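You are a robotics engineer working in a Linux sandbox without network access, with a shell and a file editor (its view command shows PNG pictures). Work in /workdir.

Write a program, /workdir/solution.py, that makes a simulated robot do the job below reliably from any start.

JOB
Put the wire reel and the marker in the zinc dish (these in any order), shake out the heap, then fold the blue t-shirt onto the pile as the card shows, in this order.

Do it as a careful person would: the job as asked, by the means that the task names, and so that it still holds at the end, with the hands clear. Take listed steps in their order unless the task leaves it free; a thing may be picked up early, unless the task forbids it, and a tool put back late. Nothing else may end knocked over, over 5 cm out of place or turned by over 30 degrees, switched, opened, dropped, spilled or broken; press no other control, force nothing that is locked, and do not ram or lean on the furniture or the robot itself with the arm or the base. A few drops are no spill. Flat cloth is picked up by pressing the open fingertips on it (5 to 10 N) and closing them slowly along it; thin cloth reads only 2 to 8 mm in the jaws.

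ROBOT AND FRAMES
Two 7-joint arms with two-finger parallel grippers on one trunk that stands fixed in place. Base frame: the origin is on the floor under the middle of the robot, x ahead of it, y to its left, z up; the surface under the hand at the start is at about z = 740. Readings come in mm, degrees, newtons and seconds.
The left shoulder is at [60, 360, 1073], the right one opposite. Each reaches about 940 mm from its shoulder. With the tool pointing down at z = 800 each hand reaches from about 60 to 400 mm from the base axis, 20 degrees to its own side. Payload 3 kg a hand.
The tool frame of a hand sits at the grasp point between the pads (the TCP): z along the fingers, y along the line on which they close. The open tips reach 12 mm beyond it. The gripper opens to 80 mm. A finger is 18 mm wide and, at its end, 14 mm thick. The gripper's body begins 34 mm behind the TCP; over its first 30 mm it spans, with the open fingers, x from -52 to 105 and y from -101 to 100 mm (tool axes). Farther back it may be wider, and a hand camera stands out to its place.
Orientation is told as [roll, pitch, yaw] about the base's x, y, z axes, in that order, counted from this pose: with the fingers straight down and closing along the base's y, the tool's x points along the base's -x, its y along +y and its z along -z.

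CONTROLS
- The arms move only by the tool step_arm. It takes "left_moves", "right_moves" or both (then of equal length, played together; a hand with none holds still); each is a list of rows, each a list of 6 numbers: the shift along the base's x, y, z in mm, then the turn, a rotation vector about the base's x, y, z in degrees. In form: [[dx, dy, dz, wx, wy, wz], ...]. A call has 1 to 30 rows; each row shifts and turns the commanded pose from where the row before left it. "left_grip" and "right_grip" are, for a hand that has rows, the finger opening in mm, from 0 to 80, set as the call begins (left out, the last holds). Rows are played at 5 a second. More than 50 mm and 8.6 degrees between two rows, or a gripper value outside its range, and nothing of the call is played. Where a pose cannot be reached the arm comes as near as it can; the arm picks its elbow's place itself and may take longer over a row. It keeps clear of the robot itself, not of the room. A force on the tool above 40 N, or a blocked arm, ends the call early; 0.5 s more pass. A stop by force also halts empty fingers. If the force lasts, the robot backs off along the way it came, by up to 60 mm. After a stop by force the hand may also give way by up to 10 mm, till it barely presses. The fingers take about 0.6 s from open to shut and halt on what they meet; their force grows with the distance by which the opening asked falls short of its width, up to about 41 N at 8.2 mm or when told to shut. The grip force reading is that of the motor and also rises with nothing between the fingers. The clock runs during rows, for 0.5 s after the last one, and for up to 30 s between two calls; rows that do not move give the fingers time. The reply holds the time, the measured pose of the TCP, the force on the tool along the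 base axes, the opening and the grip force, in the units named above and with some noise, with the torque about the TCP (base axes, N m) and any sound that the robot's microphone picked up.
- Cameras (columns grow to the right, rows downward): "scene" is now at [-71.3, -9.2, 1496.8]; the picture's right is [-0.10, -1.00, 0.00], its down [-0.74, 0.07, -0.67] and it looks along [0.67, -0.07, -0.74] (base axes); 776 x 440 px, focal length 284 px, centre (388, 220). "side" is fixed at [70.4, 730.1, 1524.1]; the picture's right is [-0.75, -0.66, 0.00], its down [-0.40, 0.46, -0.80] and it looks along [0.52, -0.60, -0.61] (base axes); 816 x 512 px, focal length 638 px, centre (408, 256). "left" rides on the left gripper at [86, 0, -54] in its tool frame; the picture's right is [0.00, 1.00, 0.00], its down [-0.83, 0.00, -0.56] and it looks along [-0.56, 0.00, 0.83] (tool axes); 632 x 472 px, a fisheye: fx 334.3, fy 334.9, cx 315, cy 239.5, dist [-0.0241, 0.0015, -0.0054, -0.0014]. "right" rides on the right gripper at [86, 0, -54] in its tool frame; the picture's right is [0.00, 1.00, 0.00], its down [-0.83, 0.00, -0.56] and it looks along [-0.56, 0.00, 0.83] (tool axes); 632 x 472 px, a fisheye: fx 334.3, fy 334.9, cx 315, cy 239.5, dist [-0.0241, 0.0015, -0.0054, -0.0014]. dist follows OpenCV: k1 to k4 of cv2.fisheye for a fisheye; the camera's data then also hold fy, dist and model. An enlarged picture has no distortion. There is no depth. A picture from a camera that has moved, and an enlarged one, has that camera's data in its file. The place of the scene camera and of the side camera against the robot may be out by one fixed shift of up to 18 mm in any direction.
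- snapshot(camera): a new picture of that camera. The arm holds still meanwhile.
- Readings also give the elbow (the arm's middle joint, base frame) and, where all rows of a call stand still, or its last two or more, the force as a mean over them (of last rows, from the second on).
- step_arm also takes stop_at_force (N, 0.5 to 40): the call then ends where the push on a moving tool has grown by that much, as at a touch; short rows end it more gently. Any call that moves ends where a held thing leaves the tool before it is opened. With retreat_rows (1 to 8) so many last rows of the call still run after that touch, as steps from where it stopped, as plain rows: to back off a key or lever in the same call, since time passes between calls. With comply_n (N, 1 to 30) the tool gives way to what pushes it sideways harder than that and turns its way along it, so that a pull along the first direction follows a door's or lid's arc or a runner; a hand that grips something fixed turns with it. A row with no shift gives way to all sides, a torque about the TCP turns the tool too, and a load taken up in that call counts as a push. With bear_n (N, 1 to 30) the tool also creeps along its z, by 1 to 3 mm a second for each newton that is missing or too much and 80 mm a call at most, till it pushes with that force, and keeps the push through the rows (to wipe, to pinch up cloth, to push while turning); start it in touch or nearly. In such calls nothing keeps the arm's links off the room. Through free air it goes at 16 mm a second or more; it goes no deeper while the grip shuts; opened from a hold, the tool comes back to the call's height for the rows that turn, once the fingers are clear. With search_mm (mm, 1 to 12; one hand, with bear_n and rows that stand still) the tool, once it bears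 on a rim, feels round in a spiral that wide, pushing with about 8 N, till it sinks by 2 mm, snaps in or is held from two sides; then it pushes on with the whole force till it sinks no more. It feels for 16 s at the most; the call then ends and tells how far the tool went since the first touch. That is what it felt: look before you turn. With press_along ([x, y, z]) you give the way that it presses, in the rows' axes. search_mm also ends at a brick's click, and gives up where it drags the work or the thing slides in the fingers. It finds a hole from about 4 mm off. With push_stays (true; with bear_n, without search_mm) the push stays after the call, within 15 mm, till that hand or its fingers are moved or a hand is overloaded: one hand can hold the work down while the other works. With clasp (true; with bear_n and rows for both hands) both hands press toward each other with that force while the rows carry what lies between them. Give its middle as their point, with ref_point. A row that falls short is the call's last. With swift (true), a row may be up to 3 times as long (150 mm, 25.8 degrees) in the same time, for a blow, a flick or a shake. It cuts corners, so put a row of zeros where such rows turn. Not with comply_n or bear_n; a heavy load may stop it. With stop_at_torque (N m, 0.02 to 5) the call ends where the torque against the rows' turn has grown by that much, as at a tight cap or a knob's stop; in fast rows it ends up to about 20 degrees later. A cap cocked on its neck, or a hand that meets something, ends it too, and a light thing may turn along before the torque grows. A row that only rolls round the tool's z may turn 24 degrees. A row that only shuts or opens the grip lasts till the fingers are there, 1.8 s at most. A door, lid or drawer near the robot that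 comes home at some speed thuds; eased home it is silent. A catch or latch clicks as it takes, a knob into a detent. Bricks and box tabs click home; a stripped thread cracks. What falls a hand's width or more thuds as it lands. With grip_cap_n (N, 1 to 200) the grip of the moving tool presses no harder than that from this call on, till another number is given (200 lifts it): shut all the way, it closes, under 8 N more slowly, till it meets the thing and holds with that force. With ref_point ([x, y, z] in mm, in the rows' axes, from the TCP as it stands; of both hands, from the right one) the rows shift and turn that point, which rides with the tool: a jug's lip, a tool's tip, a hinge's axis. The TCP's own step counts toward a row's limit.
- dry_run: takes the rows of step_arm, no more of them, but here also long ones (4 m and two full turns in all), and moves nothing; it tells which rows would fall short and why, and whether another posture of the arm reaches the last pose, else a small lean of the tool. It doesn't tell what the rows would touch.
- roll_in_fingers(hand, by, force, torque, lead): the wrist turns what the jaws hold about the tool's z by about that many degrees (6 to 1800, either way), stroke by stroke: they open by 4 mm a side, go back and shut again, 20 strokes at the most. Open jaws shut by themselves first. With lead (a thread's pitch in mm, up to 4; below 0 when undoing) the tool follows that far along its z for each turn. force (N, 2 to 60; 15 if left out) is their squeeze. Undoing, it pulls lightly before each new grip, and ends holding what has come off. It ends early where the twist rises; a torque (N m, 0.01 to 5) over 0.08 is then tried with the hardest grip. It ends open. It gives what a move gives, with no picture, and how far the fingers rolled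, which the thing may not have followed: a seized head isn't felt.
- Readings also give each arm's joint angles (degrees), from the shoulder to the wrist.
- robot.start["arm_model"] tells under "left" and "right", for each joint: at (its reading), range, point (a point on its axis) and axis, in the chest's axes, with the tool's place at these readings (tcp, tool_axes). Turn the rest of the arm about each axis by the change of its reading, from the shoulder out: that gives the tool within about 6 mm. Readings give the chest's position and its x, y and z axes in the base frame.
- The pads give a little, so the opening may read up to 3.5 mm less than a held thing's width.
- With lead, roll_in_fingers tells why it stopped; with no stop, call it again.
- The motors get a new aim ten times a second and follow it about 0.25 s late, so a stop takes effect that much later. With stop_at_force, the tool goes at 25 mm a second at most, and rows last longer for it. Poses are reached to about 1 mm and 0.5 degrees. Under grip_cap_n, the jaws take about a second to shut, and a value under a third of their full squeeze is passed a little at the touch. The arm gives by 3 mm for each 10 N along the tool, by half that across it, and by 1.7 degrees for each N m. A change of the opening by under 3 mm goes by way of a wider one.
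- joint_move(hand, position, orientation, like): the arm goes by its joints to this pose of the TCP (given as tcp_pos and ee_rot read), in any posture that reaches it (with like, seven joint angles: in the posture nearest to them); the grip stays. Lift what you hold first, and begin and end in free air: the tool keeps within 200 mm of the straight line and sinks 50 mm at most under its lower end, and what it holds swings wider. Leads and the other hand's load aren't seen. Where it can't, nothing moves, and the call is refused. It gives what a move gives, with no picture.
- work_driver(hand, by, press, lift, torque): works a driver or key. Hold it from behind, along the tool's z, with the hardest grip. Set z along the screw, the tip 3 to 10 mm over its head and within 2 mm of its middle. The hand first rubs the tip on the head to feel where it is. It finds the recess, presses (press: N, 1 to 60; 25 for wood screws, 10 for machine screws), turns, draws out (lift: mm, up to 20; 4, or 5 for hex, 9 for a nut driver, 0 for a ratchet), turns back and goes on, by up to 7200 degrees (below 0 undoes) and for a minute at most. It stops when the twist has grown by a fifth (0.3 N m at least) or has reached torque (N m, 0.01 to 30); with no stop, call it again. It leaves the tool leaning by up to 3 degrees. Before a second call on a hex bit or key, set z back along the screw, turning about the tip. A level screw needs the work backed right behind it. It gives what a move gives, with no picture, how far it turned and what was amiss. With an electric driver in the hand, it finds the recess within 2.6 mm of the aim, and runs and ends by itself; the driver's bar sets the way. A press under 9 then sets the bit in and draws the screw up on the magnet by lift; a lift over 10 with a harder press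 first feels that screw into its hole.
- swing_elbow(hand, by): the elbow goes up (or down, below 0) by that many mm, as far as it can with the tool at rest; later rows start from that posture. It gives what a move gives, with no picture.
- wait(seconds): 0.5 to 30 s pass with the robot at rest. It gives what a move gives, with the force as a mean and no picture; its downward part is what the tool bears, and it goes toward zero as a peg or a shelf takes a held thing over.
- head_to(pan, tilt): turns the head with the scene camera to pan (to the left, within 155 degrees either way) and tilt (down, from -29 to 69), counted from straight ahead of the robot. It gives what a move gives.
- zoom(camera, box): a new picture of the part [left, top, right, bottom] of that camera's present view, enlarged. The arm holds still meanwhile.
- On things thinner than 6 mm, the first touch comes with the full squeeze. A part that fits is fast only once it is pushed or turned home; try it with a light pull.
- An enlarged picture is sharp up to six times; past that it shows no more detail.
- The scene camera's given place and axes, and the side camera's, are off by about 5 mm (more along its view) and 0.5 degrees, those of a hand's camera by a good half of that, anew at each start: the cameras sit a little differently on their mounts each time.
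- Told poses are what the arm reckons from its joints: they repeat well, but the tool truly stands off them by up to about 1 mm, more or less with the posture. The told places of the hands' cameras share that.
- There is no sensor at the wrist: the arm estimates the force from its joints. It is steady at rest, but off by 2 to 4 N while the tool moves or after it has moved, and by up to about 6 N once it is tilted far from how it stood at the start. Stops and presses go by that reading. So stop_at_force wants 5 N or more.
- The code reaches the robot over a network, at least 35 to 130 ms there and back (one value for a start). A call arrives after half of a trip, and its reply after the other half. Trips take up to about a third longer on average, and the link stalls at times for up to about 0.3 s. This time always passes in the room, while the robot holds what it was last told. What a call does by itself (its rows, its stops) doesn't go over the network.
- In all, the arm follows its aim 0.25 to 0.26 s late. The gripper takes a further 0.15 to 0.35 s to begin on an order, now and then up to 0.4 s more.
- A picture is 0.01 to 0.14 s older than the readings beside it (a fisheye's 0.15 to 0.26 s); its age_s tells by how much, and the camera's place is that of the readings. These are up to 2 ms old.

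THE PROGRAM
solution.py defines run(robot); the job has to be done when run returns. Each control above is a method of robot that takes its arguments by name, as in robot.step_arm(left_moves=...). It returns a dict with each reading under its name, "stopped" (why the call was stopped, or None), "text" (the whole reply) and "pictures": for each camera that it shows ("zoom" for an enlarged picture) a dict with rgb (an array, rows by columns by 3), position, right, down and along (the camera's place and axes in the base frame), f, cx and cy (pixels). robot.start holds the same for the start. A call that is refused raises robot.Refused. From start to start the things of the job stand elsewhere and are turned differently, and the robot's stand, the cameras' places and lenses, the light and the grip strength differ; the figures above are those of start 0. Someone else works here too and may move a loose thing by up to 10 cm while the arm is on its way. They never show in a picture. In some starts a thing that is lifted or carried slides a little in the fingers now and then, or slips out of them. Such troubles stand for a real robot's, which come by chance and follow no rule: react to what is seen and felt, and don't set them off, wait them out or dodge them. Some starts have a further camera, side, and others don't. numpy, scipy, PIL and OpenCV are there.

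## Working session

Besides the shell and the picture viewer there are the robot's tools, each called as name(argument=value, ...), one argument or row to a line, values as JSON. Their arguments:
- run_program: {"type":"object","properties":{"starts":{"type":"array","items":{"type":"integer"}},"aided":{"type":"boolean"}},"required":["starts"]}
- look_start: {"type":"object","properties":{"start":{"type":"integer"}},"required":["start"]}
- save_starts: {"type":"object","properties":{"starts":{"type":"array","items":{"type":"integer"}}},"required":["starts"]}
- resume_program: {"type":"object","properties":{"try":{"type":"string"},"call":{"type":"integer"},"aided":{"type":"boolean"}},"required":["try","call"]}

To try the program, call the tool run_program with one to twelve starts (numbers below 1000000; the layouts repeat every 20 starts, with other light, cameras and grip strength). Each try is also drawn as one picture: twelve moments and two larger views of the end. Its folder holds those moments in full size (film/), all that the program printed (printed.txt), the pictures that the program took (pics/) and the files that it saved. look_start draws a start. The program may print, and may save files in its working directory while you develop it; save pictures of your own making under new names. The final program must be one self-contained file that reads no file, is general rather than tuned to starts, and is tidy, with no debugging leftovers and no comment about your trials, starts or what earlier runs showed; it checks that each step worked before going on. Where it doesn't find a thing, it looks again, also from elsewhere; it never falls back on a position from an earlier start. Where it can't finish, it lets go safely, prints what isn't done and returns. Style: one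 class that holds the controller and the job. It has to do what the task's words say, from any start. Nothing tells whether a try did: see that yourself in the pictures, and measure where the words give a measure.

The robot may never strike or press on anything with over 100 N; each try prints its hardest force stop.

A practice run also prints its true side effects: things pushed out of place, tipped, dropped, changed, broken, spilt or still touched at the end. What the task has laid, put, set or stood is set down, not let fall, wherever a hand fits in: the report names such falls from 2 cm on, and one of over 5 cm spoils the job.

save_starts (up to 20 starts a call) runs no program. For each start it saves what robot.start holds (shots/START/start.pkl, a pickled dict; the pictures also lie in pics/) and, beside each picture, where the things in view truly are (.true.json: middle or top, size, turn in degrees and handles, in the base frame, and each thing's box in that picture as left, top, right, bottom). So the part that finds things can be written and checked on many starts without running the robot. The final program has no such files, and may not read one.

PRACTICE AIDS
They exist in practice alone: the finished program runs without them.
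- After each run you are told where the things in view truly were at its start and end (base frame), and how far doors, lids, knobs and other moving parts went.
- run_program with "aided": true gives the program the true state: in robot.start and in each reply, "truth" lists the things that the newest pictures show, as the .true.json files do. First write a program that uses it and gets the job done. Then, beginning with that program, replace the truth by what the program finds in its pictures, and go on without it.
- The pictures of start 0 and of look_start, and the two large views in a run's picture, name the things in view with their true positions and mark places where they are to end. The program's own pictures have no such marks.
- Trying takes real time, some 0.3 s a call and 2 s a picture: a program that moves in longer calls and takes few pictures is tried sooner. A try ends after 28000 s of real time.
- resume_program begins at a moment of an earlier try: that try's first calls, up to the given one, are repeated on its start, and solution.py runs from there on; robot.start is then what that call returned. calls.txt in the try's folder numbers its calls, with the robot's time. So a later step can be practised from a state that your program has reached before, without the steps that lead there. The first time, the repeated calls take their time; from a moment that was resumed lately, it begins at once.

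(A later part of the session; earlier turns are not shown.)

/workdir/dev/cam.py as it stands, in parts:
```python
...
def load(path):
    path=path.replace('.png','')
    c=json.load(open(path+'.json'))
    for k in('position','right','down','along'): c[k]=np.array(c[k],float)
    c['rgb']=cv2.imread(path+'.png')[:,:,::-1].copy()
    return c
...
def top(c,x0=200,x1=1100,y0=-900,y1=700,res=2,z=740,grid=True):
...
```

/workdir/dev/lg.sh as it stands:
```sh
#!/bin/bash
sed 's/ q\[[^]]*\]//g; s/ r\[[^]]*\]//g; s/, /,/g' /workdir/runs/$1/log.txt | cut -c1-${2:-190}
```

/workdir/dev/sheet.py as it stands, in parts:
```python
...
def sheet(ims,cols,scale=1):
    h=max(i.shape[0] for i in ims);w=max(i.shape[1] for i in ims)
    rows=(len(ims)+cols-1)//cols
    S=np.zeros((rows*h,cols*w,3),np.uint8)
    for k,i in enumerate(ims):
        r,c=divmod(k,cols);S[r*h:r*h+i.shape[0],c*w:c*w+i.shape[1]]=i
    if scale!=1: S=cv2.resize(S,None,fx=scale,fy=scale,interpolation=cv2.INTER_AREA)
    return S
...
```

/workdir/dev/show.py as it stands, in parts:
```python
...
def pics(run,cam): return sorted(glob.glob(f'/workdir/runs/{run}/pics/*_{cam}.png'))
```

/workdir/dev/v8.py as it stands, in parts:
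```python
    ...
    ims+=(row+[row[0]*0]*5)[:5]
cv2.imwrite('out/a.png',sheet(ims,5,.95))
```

```bash
cd /workdir; ls runs | sed 's/_start.*//' | uniq -c; ls runs/012* | head -60; cat dev/expB.py; cat dev/sheet.py dev/show.py dev/cam.py
```

```text
      1 002
      1 003
      4 004
      1 005
      2 006
     12 007
     12 008
      3 009
     12 010
      1 011
     10 012
      5 013
      4 014
      8 015
      8 016
runs/012_start0:
calls.txt
film
film.png
log.txt
pics
printed.txt
solution.py

runs/012_start1:
calls.txt
film
film.png
log.txt
pics
printed.txt
solution.py

runs/012_start11:
calls.txt
film
film.png
log.txt
pics
printed.txt
solution.py

runs/012_start2:
calls.txt
film
film.png
log.txt
pics
printed.txt
solution.py

runs/012_start3:
calls.txt
film
film.png
log.txt
pics
printed.txt
solution.py

runs/012_start4:
calls.txt
film
film.png
log.txt
pics
printed.txt
solution.py

runs/012_start5:
calls.txt
film
film.png
log.txt
pics
def run(robot):
    r=Spy(robot);j=Job(r);st=KEY[tuple(robot.start['left_tcp_pos'])];h='right'
    j.rest();j.snapshot('left')
    def pile():
        col,b=j.top_view([j.snapshot(h)],775)
        m=ndimage.binary_fill_holes(blobs(ndimage.binary_opening((b>.7)&(GRID[...,0]>250)&(GRID[...,1]<-200),iterations=3))[0])
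        c,sz,a=cv2.minAreaRect(outline(m).astype(np.float32));P('   pile',np.array(c),np.array(sz),a,[(t['centre'],t['yaw']) for t in r.truth if 'folded' in t['name']]);return np.array(c)
    c=pile()
    for dx,dy in((-170,0),(170,0),(0,137)):
        j.move({h:[j.aim(h,c+[dx+50,dy],1130,0,(-30,0))]},140,60);j.snapshot(h)
    if st==1:
        def dry(tag,poses):
            k={}
            for h,q in poses.items():
                a=j.pose(h);m=j.aim(h,q,950,q[3]);W=np.r_[np.linspace(a,m,6),np.linspace(m,q,4)[1:]]
                k[h+'_moves']=[[*(b-a)[:3],*(attitude(b)*attitude(a).inv()).as_rotvec(degrees=True)] for a,b in zip(W,W[1:])];k[h+'_moves']=np.array(k[h+'_moves']).tolist()
            P(tag,*poses.values());P(r.r.dry_run(**k)['text'][:500])
        j.rest()
        dry('hem',{h:j.aim(h,(865,80*SIDE[h]),756,-90*SIDE[h]) for h in HANDS})
        dry('hem start',{h:j.aim(h,(930,200*SIDE[h]),1350,-90*SIDE[h]) for h in HANDS})
        dry('near',{h:j.aim(h,(250,200*SIDE[h]),760,-90*SIDE[h]) for h in HANDS})
        dry('near hem',{h:j.aim(h,(250,80*SIDE[h]),780,-90*SIDE[h]) for h in HANDS})
        for far in HANDS:
            s=SIDE[far];near=OTHER[far]
            j.move({far:[j.aim(far,(700,300*s),1050,0),j.aim(far,(860,235*s),800,0,24)],near:[j.aim(near,(330,0),1100,40*s),j.aim(near,(330,100*s),1000,60*s,25)]})
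            j.move({near:[j.aim(near,(390,345*s),900,60*s,26),j.aim(near,(390,345*s),830,60*s,26)]});j.snapshot('scene');j.rest()
    over=lambda c:j.aim(h,c+[20,0],1250,0,(-20,0))
    j.move({h:[over(c)]});c=pile()
    bear,lean,step,dy={0:(15,15,10,-40),1:(10,25,10,-40),2:(15,25,10,-40),3:(20,15,10,-40),4:(15,20,20,-40),5:(10,20,20,-40),6:(20,25,20,0),7:(15,20,20,0),8:(12,35,15,0),9:(8,35,15,0),10:(25,10,15,-40),11:(15,20,40,-40)}[st]
    P(bear,lean,step,dy);yaw=-90 if lean<30 else 90
    p=j.aim(h,c[:2]+[0,dy],802,yaw,(0,-lean));j.move({h:[j.aim(h,p+[0,40,0,0,0,0],950,yaw,(0,-lean)),p]},grip=78);j.stand([h],5,bear_n=bear)
    j.move({h:[j.pose(h)+[0,160,0,0,0,0]]},step,bear_n=bear)
    j.move({h:[j.raised(h,120),over(c+[0,100])]});c=pile()
    y=c[1]+140+40;p=j.aim(h,(c[0],y),768,90,(0,-40));j.move({h:[j.aim(h,p,950,90,(0,-40)),p]})
    j.move({h:[p-[0,90,0,0,0,0]]},15);j.move({h:[p,j.raised(h,150),over(c)]});pile()
import pickle,cv2,numpy as np,sys
def sheet(ims,cols,scale=1):
    h=max(i.shape[0] for i in ims);w=max(i.shape[1] for i in ims)
    rows=(len(ims)+cols-1)//cols
    S=np.zeros((rows*h,cols*w,3),np.uint8)
    for k,i in enumerate(ims):
        r,c=divmod(k,cols);S[r*h:r*h+i.shape[0],c*w:c*w+i.shape[1]]=i
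    if scale!=1: S=cv2.resize(S,None,fx=scale,fy=scale,interpolation=cv2.INTER_AREA)
    return S
if __name__=='__main__':
    for a in (0,10):
        ims=[]
        for s in range(a,a+10):
            d=pickle.load(open(f'shots/{s}/start.pkl','rb'))
            im=d['pictures']['scene']['rgb'][:,:,::-1].copy()
            cv2.putText(im,str(s),(10,30),0,1,(0,255,0),2)
            ims.append(im)
        cv2.imwrite(f'dev/out/scenes{a}.png',sheet(ims,2))
import sys,glob
from cam import *
from sheet import sheet
def pics(run,cam): return sorted(glob.glob(f'/workdir/runs/{run}/pics/*_{cam}.png'))
import json,cv2,numpy as np
def load(path):
    path=path.replace('.png','')
    c=json.load(open(path+'.json'))
    for k in('position','right','down','along'): c[k]=np.array(c[k],float)
    c['rgb']=cv2.imread(path+'.png')[:,:,::-1].copy()
    return c
def project(c,P):
    d=np.asarray(P,float)-c['position']
    x,y,z=d@c['right'],d@c['down'],d@c['along']
    if c.get('model')=='fisheye':
        r=np.hypot(x,y)+1e-9;t=np.arctan2(r,z);k=c['dist'];t2=t*t
        td=t*(1+t2*(k[0]+t2*(k[1]+t2*(k[2]+t2*k[3]))))
        td=np.where(t>1.3,9,td)
        return np.stack([c['cx']+c['f']*td*x/r,c['cy']+c['fy']*td*y/r],-1)
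    z=np.maximum(z,1e-3)
    return np.stack([c['cx']+c['f']*x/z,c['cy']+c['f']*y/z],-1)
def rays(c,uv):
    uv=np.asarray(uv,float)
    a=(uv[...,0]-c['cx'])/c['f'];b=(uv[...,1]-c['cy'])/c.get('fy',c['f'])
    if c.get('model')=='fisheye':
        td=np.hypot(a,b)+1e-9;t=td.copy();k=c['dist']
        for _ in range(8):
            t2=t*t;t=td/(1+t2*(k[0]+t2*(k[1]+t2*(k[2]+t2*k[3]))))
        s=np.sin(t)/td;v=np.stack([a*s,b*s,np.cos(t)],-1)
    else:
        v=np.stack([a,b,np.ones_like(a)],-1);v/=np.linalg.norm(v,axis=-1,keepdims=True)
    return v@np.stack([c['right'],c['down'],c['along']])
def onplane(c,uv,z=740):
    r=rays(c,uv);return c['position']+r*((z-c['position'][2])/r[...,2])[...,None]
def top(c,x0=200,x1=1100,y0=-900,y1=700,res=2,z=740,grid=True):
    xs=np.arange(x1,x0,-res);ys=np.arange(y1,y0,-res)
    X,Y=np.meshgrid(xs,ys,indexing='ij')
    uv=project(c,np.stack([X,Y,np.full(X.shape,z)],-1)).astype(np.float32)
    im=cv2.remap(c['rgb'],uv[...,0],uv[...,1],cv2.INTER_LINEAR)[:,:,::-1].copy()
    if grid:
        for x in range(int(np.ceil(x0/100))*100,int(x1),100):
            r=int((x1-x)/res);cv2.putText(im,str(x),(2,r+4),0,.4,(0,255,0),1)
            for y in range(int(np.ceil(y0/100))*100,int(y1),100):
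                q=int((y1-y)/res);cv2.drawMarker(im,(q,r),(0,255,0),0,5,1)
        for y in range(int(np.ceil(y0/100))*100,int(y1),100):
            cv2.putText(im,str(y),(int((y1-y)/res)-14,12),0,.4,(0,255,0),1)
    return im
```

View /workdir/start0/pics/000_side.png

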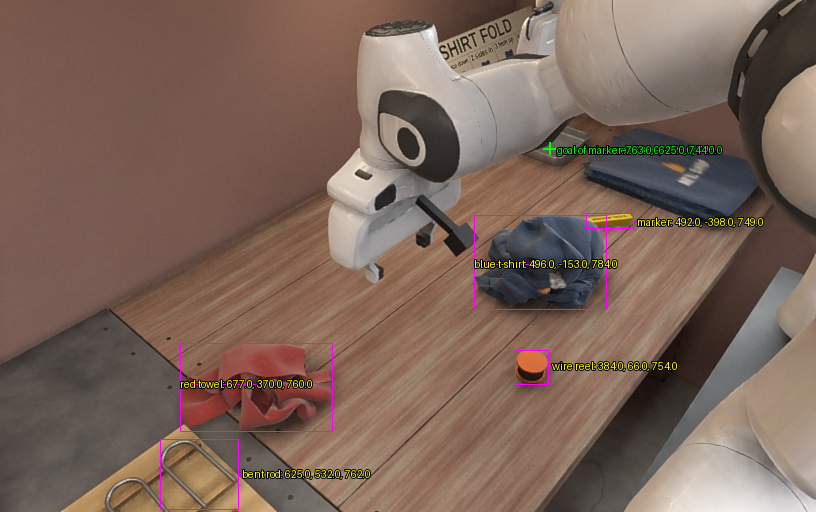

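```bash
cd /workdir/dev; for r in 004_start0 004_start1 004_start2 004_start4 005_start1 006_start1 006_start2 009_start1 009_start2 009_start7 011_start1 011_start2 011_start7; do [ -d ../runs/$r ] && echo $r $(ls ../runs/$r/pics | wc -l) $(wc -l < ../runs/$r/calls.txt); done; ls ../runs | grep -E '^011'; ls ../runs/009_start1/pics | tr '\n' ' '; ls ../runs/009_start1/film
```

```text
004_start0 14 8
004_start1 14 8
004_start2 14 8
004_start4 14 8
005_start1 30 48
006_start1 44 38
006_start2 54 50
009_start1 20 28
009_start2 20 28
009_start7 20 28
011_start1 16 6
011_start1
000_left.json 000_left.png 000_right.json 000_right.png 000_scene.json 000_scene.png 000_side.json 000_side.png 003_right.json 003_right.png 010_right.json 010_right.png 017_right.json 017_right.png 024_right.json 024_right.png 031_right.json 031_right.png 038_right.json 038_right.png 00_0s.png
01_6s.png
02_15s.png
03_22s.png
04_31s.png
05_38s.png
06_46s.png
07_52s.png
08_58s.png
09_65s.png
10_71s.png
11_74s.png
```

View /workdir/runs/006_start2/film.png

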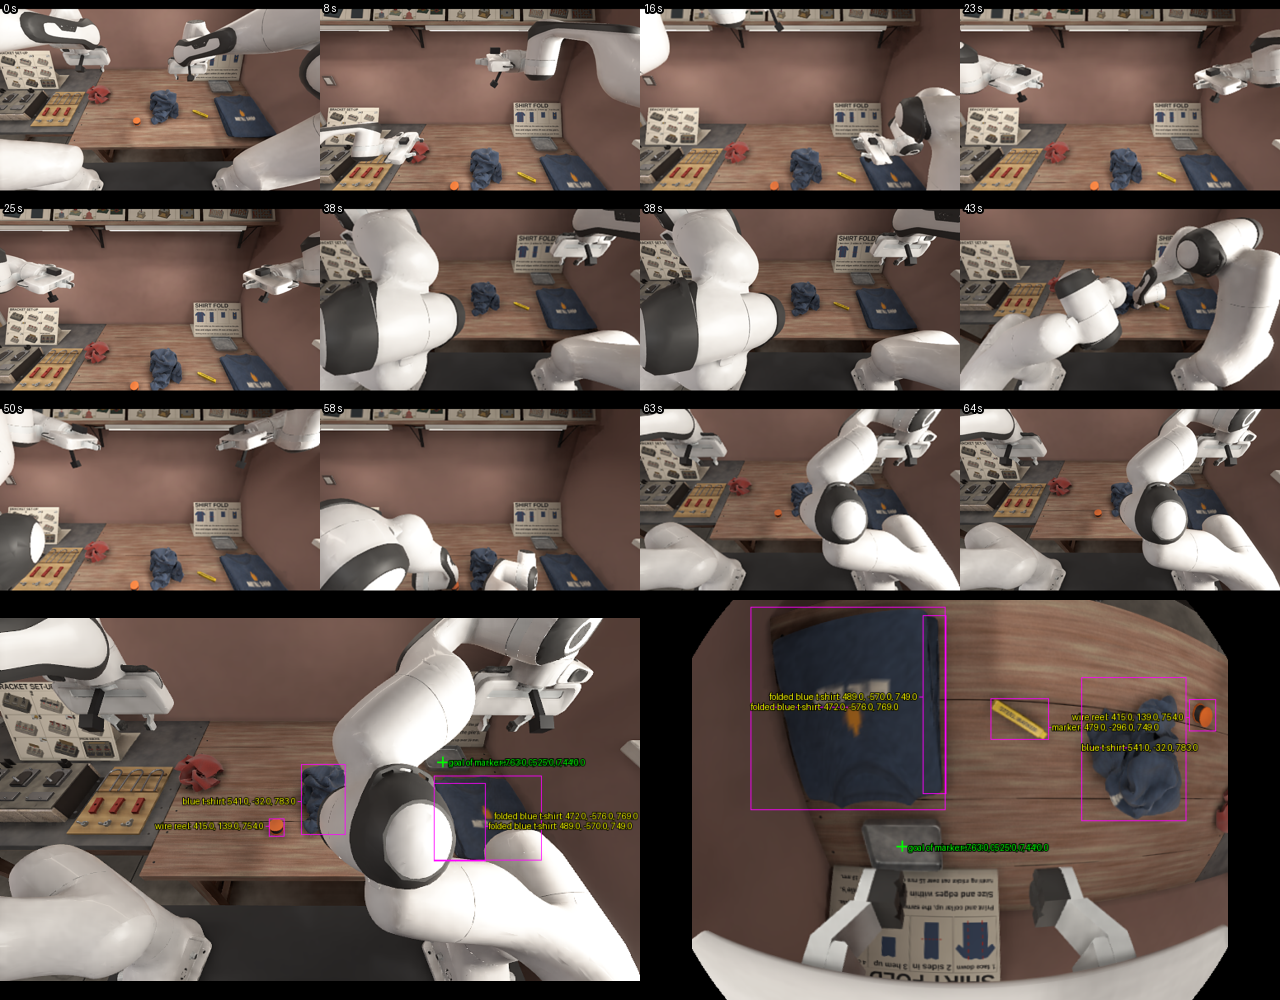

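```bash
cd /workdir/runs; for d in 007* 008* 010*; do echo $d $(ls $d/pics/*.png | wc -l) $(wc -l < $d/calls.txt) $(tail -1 $d/calls.txt | cut -c1-40); done; ls ../dev/out
```

```text
007_start1 22 48 48 77.2 s snapshot
007_start10 27 60 60 92.9 s snapshot
007_start11 19 41 41 70.9 s snapshot
007_start12 19 41 41 65.7 s snapshot
007_start13 22 48 48 75.7 s snapshot
007_start14 27 61 61 91.2 s snapshot
007_start15 10 15 15 19.4 s snapshot
007_start2 22 48 48 73.7 s snapshot
007_start3 22 48 48 74.7 s snapshot
007_start5 27 60 60 102.3 s snapshot
007_start6 19 42 42 73.9 s snapshot
007_start7 19 41 41 67.4 s snapshot
008_start1 8 11 11 14.8 s snapshot
008_start10 8 11 11 15.2 s snapshot
008_start11 8 11 11 17.1 s snapshot
008_start12 10 11 11 11.8 s snapshot
008_start13 10 11 11 10.6 s snapshot
008_start14 8 11 11 13.2 s snapshot
008_start2 8 11 11 15.8 s snapshot
008_start3 8 11 11 14.2 s snapshot
008_start4 6 4 4 3.5 s snapshot
008_start5 8 11 11 13.5 s snapshot
008_start6 8 11 11 15.4 s snapshot
008_start7 8 11 11 15.4 s snapshot
010_start0 5 2 2 2.1 s snapshot
010_start1 5 2 2 2.5 s snapshot
010_start10 5 2 2 2.7 s snapshot
010_start11 5 2 2 1.9 s snapshot
010_start2 5 2 2 1.9 s snapshot
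010_start3 5 2 2 1.8 s snapshot
010_start4 5 2 2 2.0 s snapshot
010_start5 5 2 2 2.5 s snapshot
010_start6 5 2 2 2.1 s snapshot
010_start7 5 2 2 1.6 s snapshot
010_start8 5 2 2 1.6 s snapshot
010_start9 5 2 2 2.1 s snapshot
a.png
a1.png
a13.png
a2.png
a20.png
a3.png
a4.png
scenes0.png
scenes10.png
sv.png
```

```bash
cd /workdir/dev; cat > /tmp/t.py <<'E'
import sys;sys.path.insert(0,'/workdir/dev')
from show import *
ims=[]
for s in (1,2,3,5,6,7,10,11,12,13,14):
    p=pics(f'007_start{s}','left')[-1];c=load(p);im=top(c,200,1050,-560,500,3.4,grid=False);im=(255*(im/255.)**.7).astype(np.uint8);cv2.putText(im,str(s),(5,20),0,.7,(0,255,0),2);ims.append(im)
cv2.imwrite('out/a.png',sheet(ims,4))
E
python3 /tmp/t.py; sed -n 1,200p expA.py | tail -60; ./lg.sh 007_start5 150 2>/dev/null | head -5; ls ../runs/007_start5
```

```text
    else: pts=[at(760,770+hang,20,-30),at(780,700+hang,30,-30),at(560,740+hang*.5,70,0),at(380,820,90,15),at(290,785,90,25)]
    x.fast('to start',**{h:pts[0][h] for h in S},step=110)
    x.go('lay',**{h:[p[h] for p in pts[1:]] for h in S},step=60,turn=20,swift=True)
    x.fast('let go',**{h:[(None,None),(None,None),(x.pos(h)+[0,0,90],None),([420,S[h]*400,1150],ori())] for h in S},grip=50,step=110)
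    x.head(0,50);x.snap('scene');x.snap('left');x.snap('right');x.snap('side');x.shirt()
def pinch(x,pts,yaws,w=50):
    R={h:ori(yaws[h],np.interp(pts[h][0],[280,400,720,850],[25,0,0,-25])) for h in pts}
    x.fast('over',**{h:[([*pts[h][:2],860],R[h]),([*pts[h][:2],768],None)] for h in pts},grip=w,step=110)
    x.call('bear',**{h+'_moves':[[0]*6]*5 for h in pts},bear_n=7)
    x.call('shut',**{h+'_moves':[[0]*6] for h in pts},**{h+'_grip':0 for h in pts},bear_n=7)
    for h in pts: x.snap(h)
def run(robot):
    x=X(robot);v=VAR[tuple(robot.start['left_tcp_pos'])];P('variant',v)
    if v=='pile':
        def pl():
            x.snap('scene');x.snap('right');T=[t for t in x.o['truth'] if 'folded' in t['name']];P(T);return T
        x.fast('a',right=([420,-400,1150],ori()),left=([420,400,1150],ori()));x.head(0,50)
        c=A(*max(pl(),key=lambda t:t['centre'][2])['centre'])
        x.go('over',right=[([c[0],c[1],900],ori()),([c[0],c[1],810],None)],grip=60)
        x.go('touch',right=([c[0],c[1],770],None),step=5,stop_at_force=6)
        x.call('drag',right_moves=[[0,10,0,0,0,0]]*8,bear_n=10)
        x.go('up',right=([c[0],c[1],1050],None),grip=0)
        c=A(*max(pl(),key=lambda t:t['centre'][2])['centre'])
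        x.go('side',right=[([c[0],c[1]+190,900],ori()),([c[0],c[1]+190,760],None)])
        x.go('push',right=([c[0],c[1]+120,760],None),step=5,stop_at_force=15)
        x.go('up',right=[([c[0],c[1]+200,760],None),([c[0],c[1]+100,1050],None)]);pl()
        return
    p=A(*x.shirt()['centre'])
    if not DRY: tidy(x)
    x.fast('over heap',left=([480,330,1000],inward('left')),right=[(p+[0,0,260],inward('right',90)),(p+[0,0,260 if DRY else 70],None)],grip=80)
    x.grip('right',0)
    x.fast('lift',right=[(p+[0,0,400],None),([480,0,1450],inward('right'))],hold=3)
    x.head(0,25)
    c=corners(x,[[480,0,1050]]*4);b=2+int(np.argmin(c[2:,2]))
    airgrab(x,'left',c[b]);swap(x,'left',1660)
    c=corners(x,[[480,0,860]]*4)
    a=int(np.argmin(c[:2,2]))
    P('b',b,'a',a)
    kind,away=v
    if kind=='AC':
        airgrab(x,'right',c[a]);swap(x,'right',1660)
        c=corners(x,[[480,0,1170]]*4)
        airgrab(x,'left',c[1-a]);L,hang=450,720
    else:
        k,L,hang={'BA':(a,790,470),'BD':(5-b,740,520),'BC':(1-a,580,620)}[kind]
        airgrab(x,'right',c[k])
    if not DRY: L=np.linalg.norm(x.pos('left')-x.pos('right'))
    w=stretch(x,L,1500 if hang>600 else 1350)
    lay(x,w,hang,away)
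    if kind!='AC':
        c=corners(x,[[500,200,740],[500,-200,740]])[:2]
        c=c[np.argsort(-c[:,1])]
        m=A(500,0,740) if DRY else A(*x.shirt()['centre'])
        pts={h:q+(m-q)/np.linalg.norm(m-q)*22 for h,q in zip(S,c)}
        if all(250<q[0]<860 and S[h]*q[1]>-200 for h,q in pts.items()) and np.linalg.norm(c[0]-c[1])>240:
            pinch(x,pts,{'left':-45,'right':45})
            x.fast('lift',**{h:[(x.pos(h)+[0,0,150],None),([480,S[h]*200,1500],inward(h,20))] for h in S},step=110)
            x.head(0,25)
            w=stretch(x,450,1500)
            lay(x,w,720,away)
variant ('BD',True)
    shirt [[533,57,743],[559,-47,742],[415,44,752],[600,32,741],[509,-146,744]] top 884.0 open 0.12
[2.5 +2.5|2] over reel(5) l:[421,448,1151] F[-1,0,2] w79.9 g0 r:[431,153,1014] F[0,-1,0] w79.9 g0
[4.3 +1.8|4] down(6) r:[431,154,759] F[-1,-1,0] w79.9 g0
[6.2 +1.9|6] grip 0(1) r:[431,153,758] F[-1,0,0] w41.4 g42
calls.txt
film
film.png
log.txt
pics
printed.txt
solution.py
```

View /workdir/dev/out/a.png

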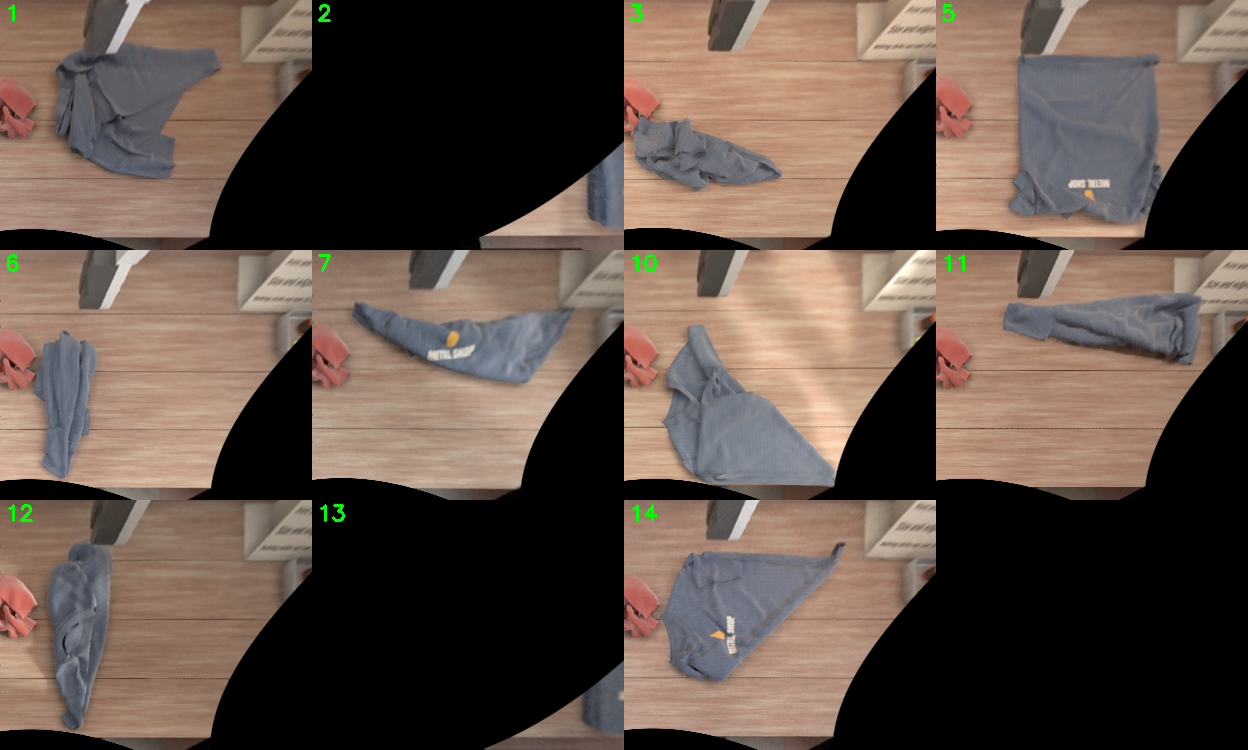

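```bash
cd /workdir/runs; cat /tmp/pl.py; for s in 0 1 2 3 5 6 7; do echo == $s; grep -v snapshot 012_start$s/log.txt | sed 's/ q\[[^]]*\]//g; s/, /,/g' | tail -12 | head -7 | cut -c1-150; done
```

```text
import re,sys
for s in sys.argv[2:]:
    L=open(f'/workdir/runs/{sys.argv[1]}_start{s}/log.txt').read().split('\n');k=[i for i,l in enumerate(L) if l.startswith('VAR')]
    print('==',s,[l.strip()[2:50] for l in L[:k[0] if k else None] if 'left the tool' in l or '40 N' in l or 'FAILED' in l]);o=''
    for l in L[k[0]:] if k else []:
        m=re.search(r'  r:(\S+) F(\S+) .*q\[(\S+)\]',l)
        if l.startswith('VAR'): o+='\n'+l
        elif 'pile ' in l and not l.startswith('#'): o+=' PILE'+re.sub(r'.*\[\(','',l)[:30]
        elif m and int(m[1].split(',')[2])<800: o+=f" {m[1][4:]}|F{m[2]}|{m[3].split(',')[5]}"
        elif '40 N' in l: o+=' !40'
    print(o[1:])
== 0
15 15 10 -40
#12 t13.3|34  7  r:467,-719,803 F-1,1,1 w78.0 r[0,-15,-90]
#13 t15.0|39  5  r:467,-722,790 F-3,5,13 w78.0 r[0,-15,-90]
#14 t18.8|50  16  r:468,-570,789 F-1,-12,26 w78.0 r[0,-15,-91]
#15 t21.1|55  7  r:484,-575,1240 F-1,0,0 w78.0 r[0,20,1]
   pile [469,-528] [343,270] 0.56 []
#17 t24.0|92  7  r:469,-349,773 F-2,1,2 w78.0 r[-1,42,89]
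== 1
10 25 10 -40
#21 t27.3|63  7  r:443,-598,802 F0,0,0 w78.1 r[0,-25,-90]
#22 t28.9|67  5  r:443,-603,792 F-2,1,6 w77.8 r[0,-25,-90]
#23 t30.0|71  16  r:442,-594,792 F-1,0,3 w78.1 r[0,-25,-90]
     ! stopped in row 3 (right hand): the force on the tool passed its limit at 40 N (the readings are from after the stop); the commanded pose is now
#24 t32.0|75  7  r:461,-460,1248 F0,-2,-1 w78.1 r[0,20,0]
   pile [434,-549] [271,341] 89.68 []
== 2
15 25 10 -40
#12 t17.2|41  7  r:461,-612,802 F2,2,1 w78.0 r[0,-25,-90]
#13 t19.0|46  5  r:461,-617,792 F2,3,3 w78.0 r[0,-25,-90]
#14 t21.5|54  16  r:461,-547,791 F0,-1,6 w77.6 r[0,-25,-90]
     ! stopped in row 10 (right hand): the force on the tool passed its limit at 40 N (the readings are from after the stop); the commanded pose is no
#15 t23.6|58  7  r:479,-472,1248 F1,0,0 w78.0 r[0,20,0]
   pile [457,-498] [340,270] 0.6 []
== 3
   pile [460,-576] [349,275] 0.67 []
20 15 10 -40
#12 t13.5|35  7  r:461,-615,802 F2,3,2 w78.0 r[0,-15,-90]
#13 t15.1|40  5  r:460,-618,790 F-2,6,15 w77.9 r[0,-15,-90]
#14 t18.8|52  16  r:462,-466,789 F0,-12,31 w78.0 r[0,-15,-90]
#15 t21.6|58  7  r:475,-472,1240 F2,1,0 w78.0 r[0,20,0]
   pile [468,-421] [349,275] 0.74 []
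== 5
10 20 20 -40
#12 t13.3|27  7  r:453,-611,801 F-2,0,0 w78.1 r[0,-20,-90]
#13 t14.9|31  5  r:453,-615,791 F-3,2,6 w78.1 r[0,-20,-90]
#14 t15.8|33  8  r:453,-613,792 F-2,1,6 w78.1 r[0,-20,-90]
     ! stopped in row 2 (right hand): the force on the tool passed its limit at 40 N (the readings are from after the stop); the commanded pose is now
#15 t17.8|36  7  r:473,-473,1249 F-2,1,-1 w78.1 r[0,20,0]
   pile [448,-569] [346,275] 0.7 []
== 6
#12 t15.3|30  7  r:464,-574,803 F-1,1,2 w78.1 r[0,-25,-90]
#13 t16.9|34  5  r:464,-579,793 F0,2,3 w78.1 r[0,-25,-90]
     ! stopped in row 5 (right hand): the force on the tool passed its limit at 40 N (the readings are from after the stop); the commanded pose is now
#14 t18.0|36  8  r:464,-571,793 F-1,1,3 w78.1 r[0,-25,-90]
     ! stopped in row 3 (right hand): the force on the tool passed its limit at 40 N (the readings are from after the stop); the commanded pose is now
#15 t20.1|39  7  r:485,-475,1250 F0,2,0 w78.1 r[0,20,0]
   pile [462,-572] [343,272] 0.56 []
== 7grep: 012_start7/log.txt: No such file or directory
```

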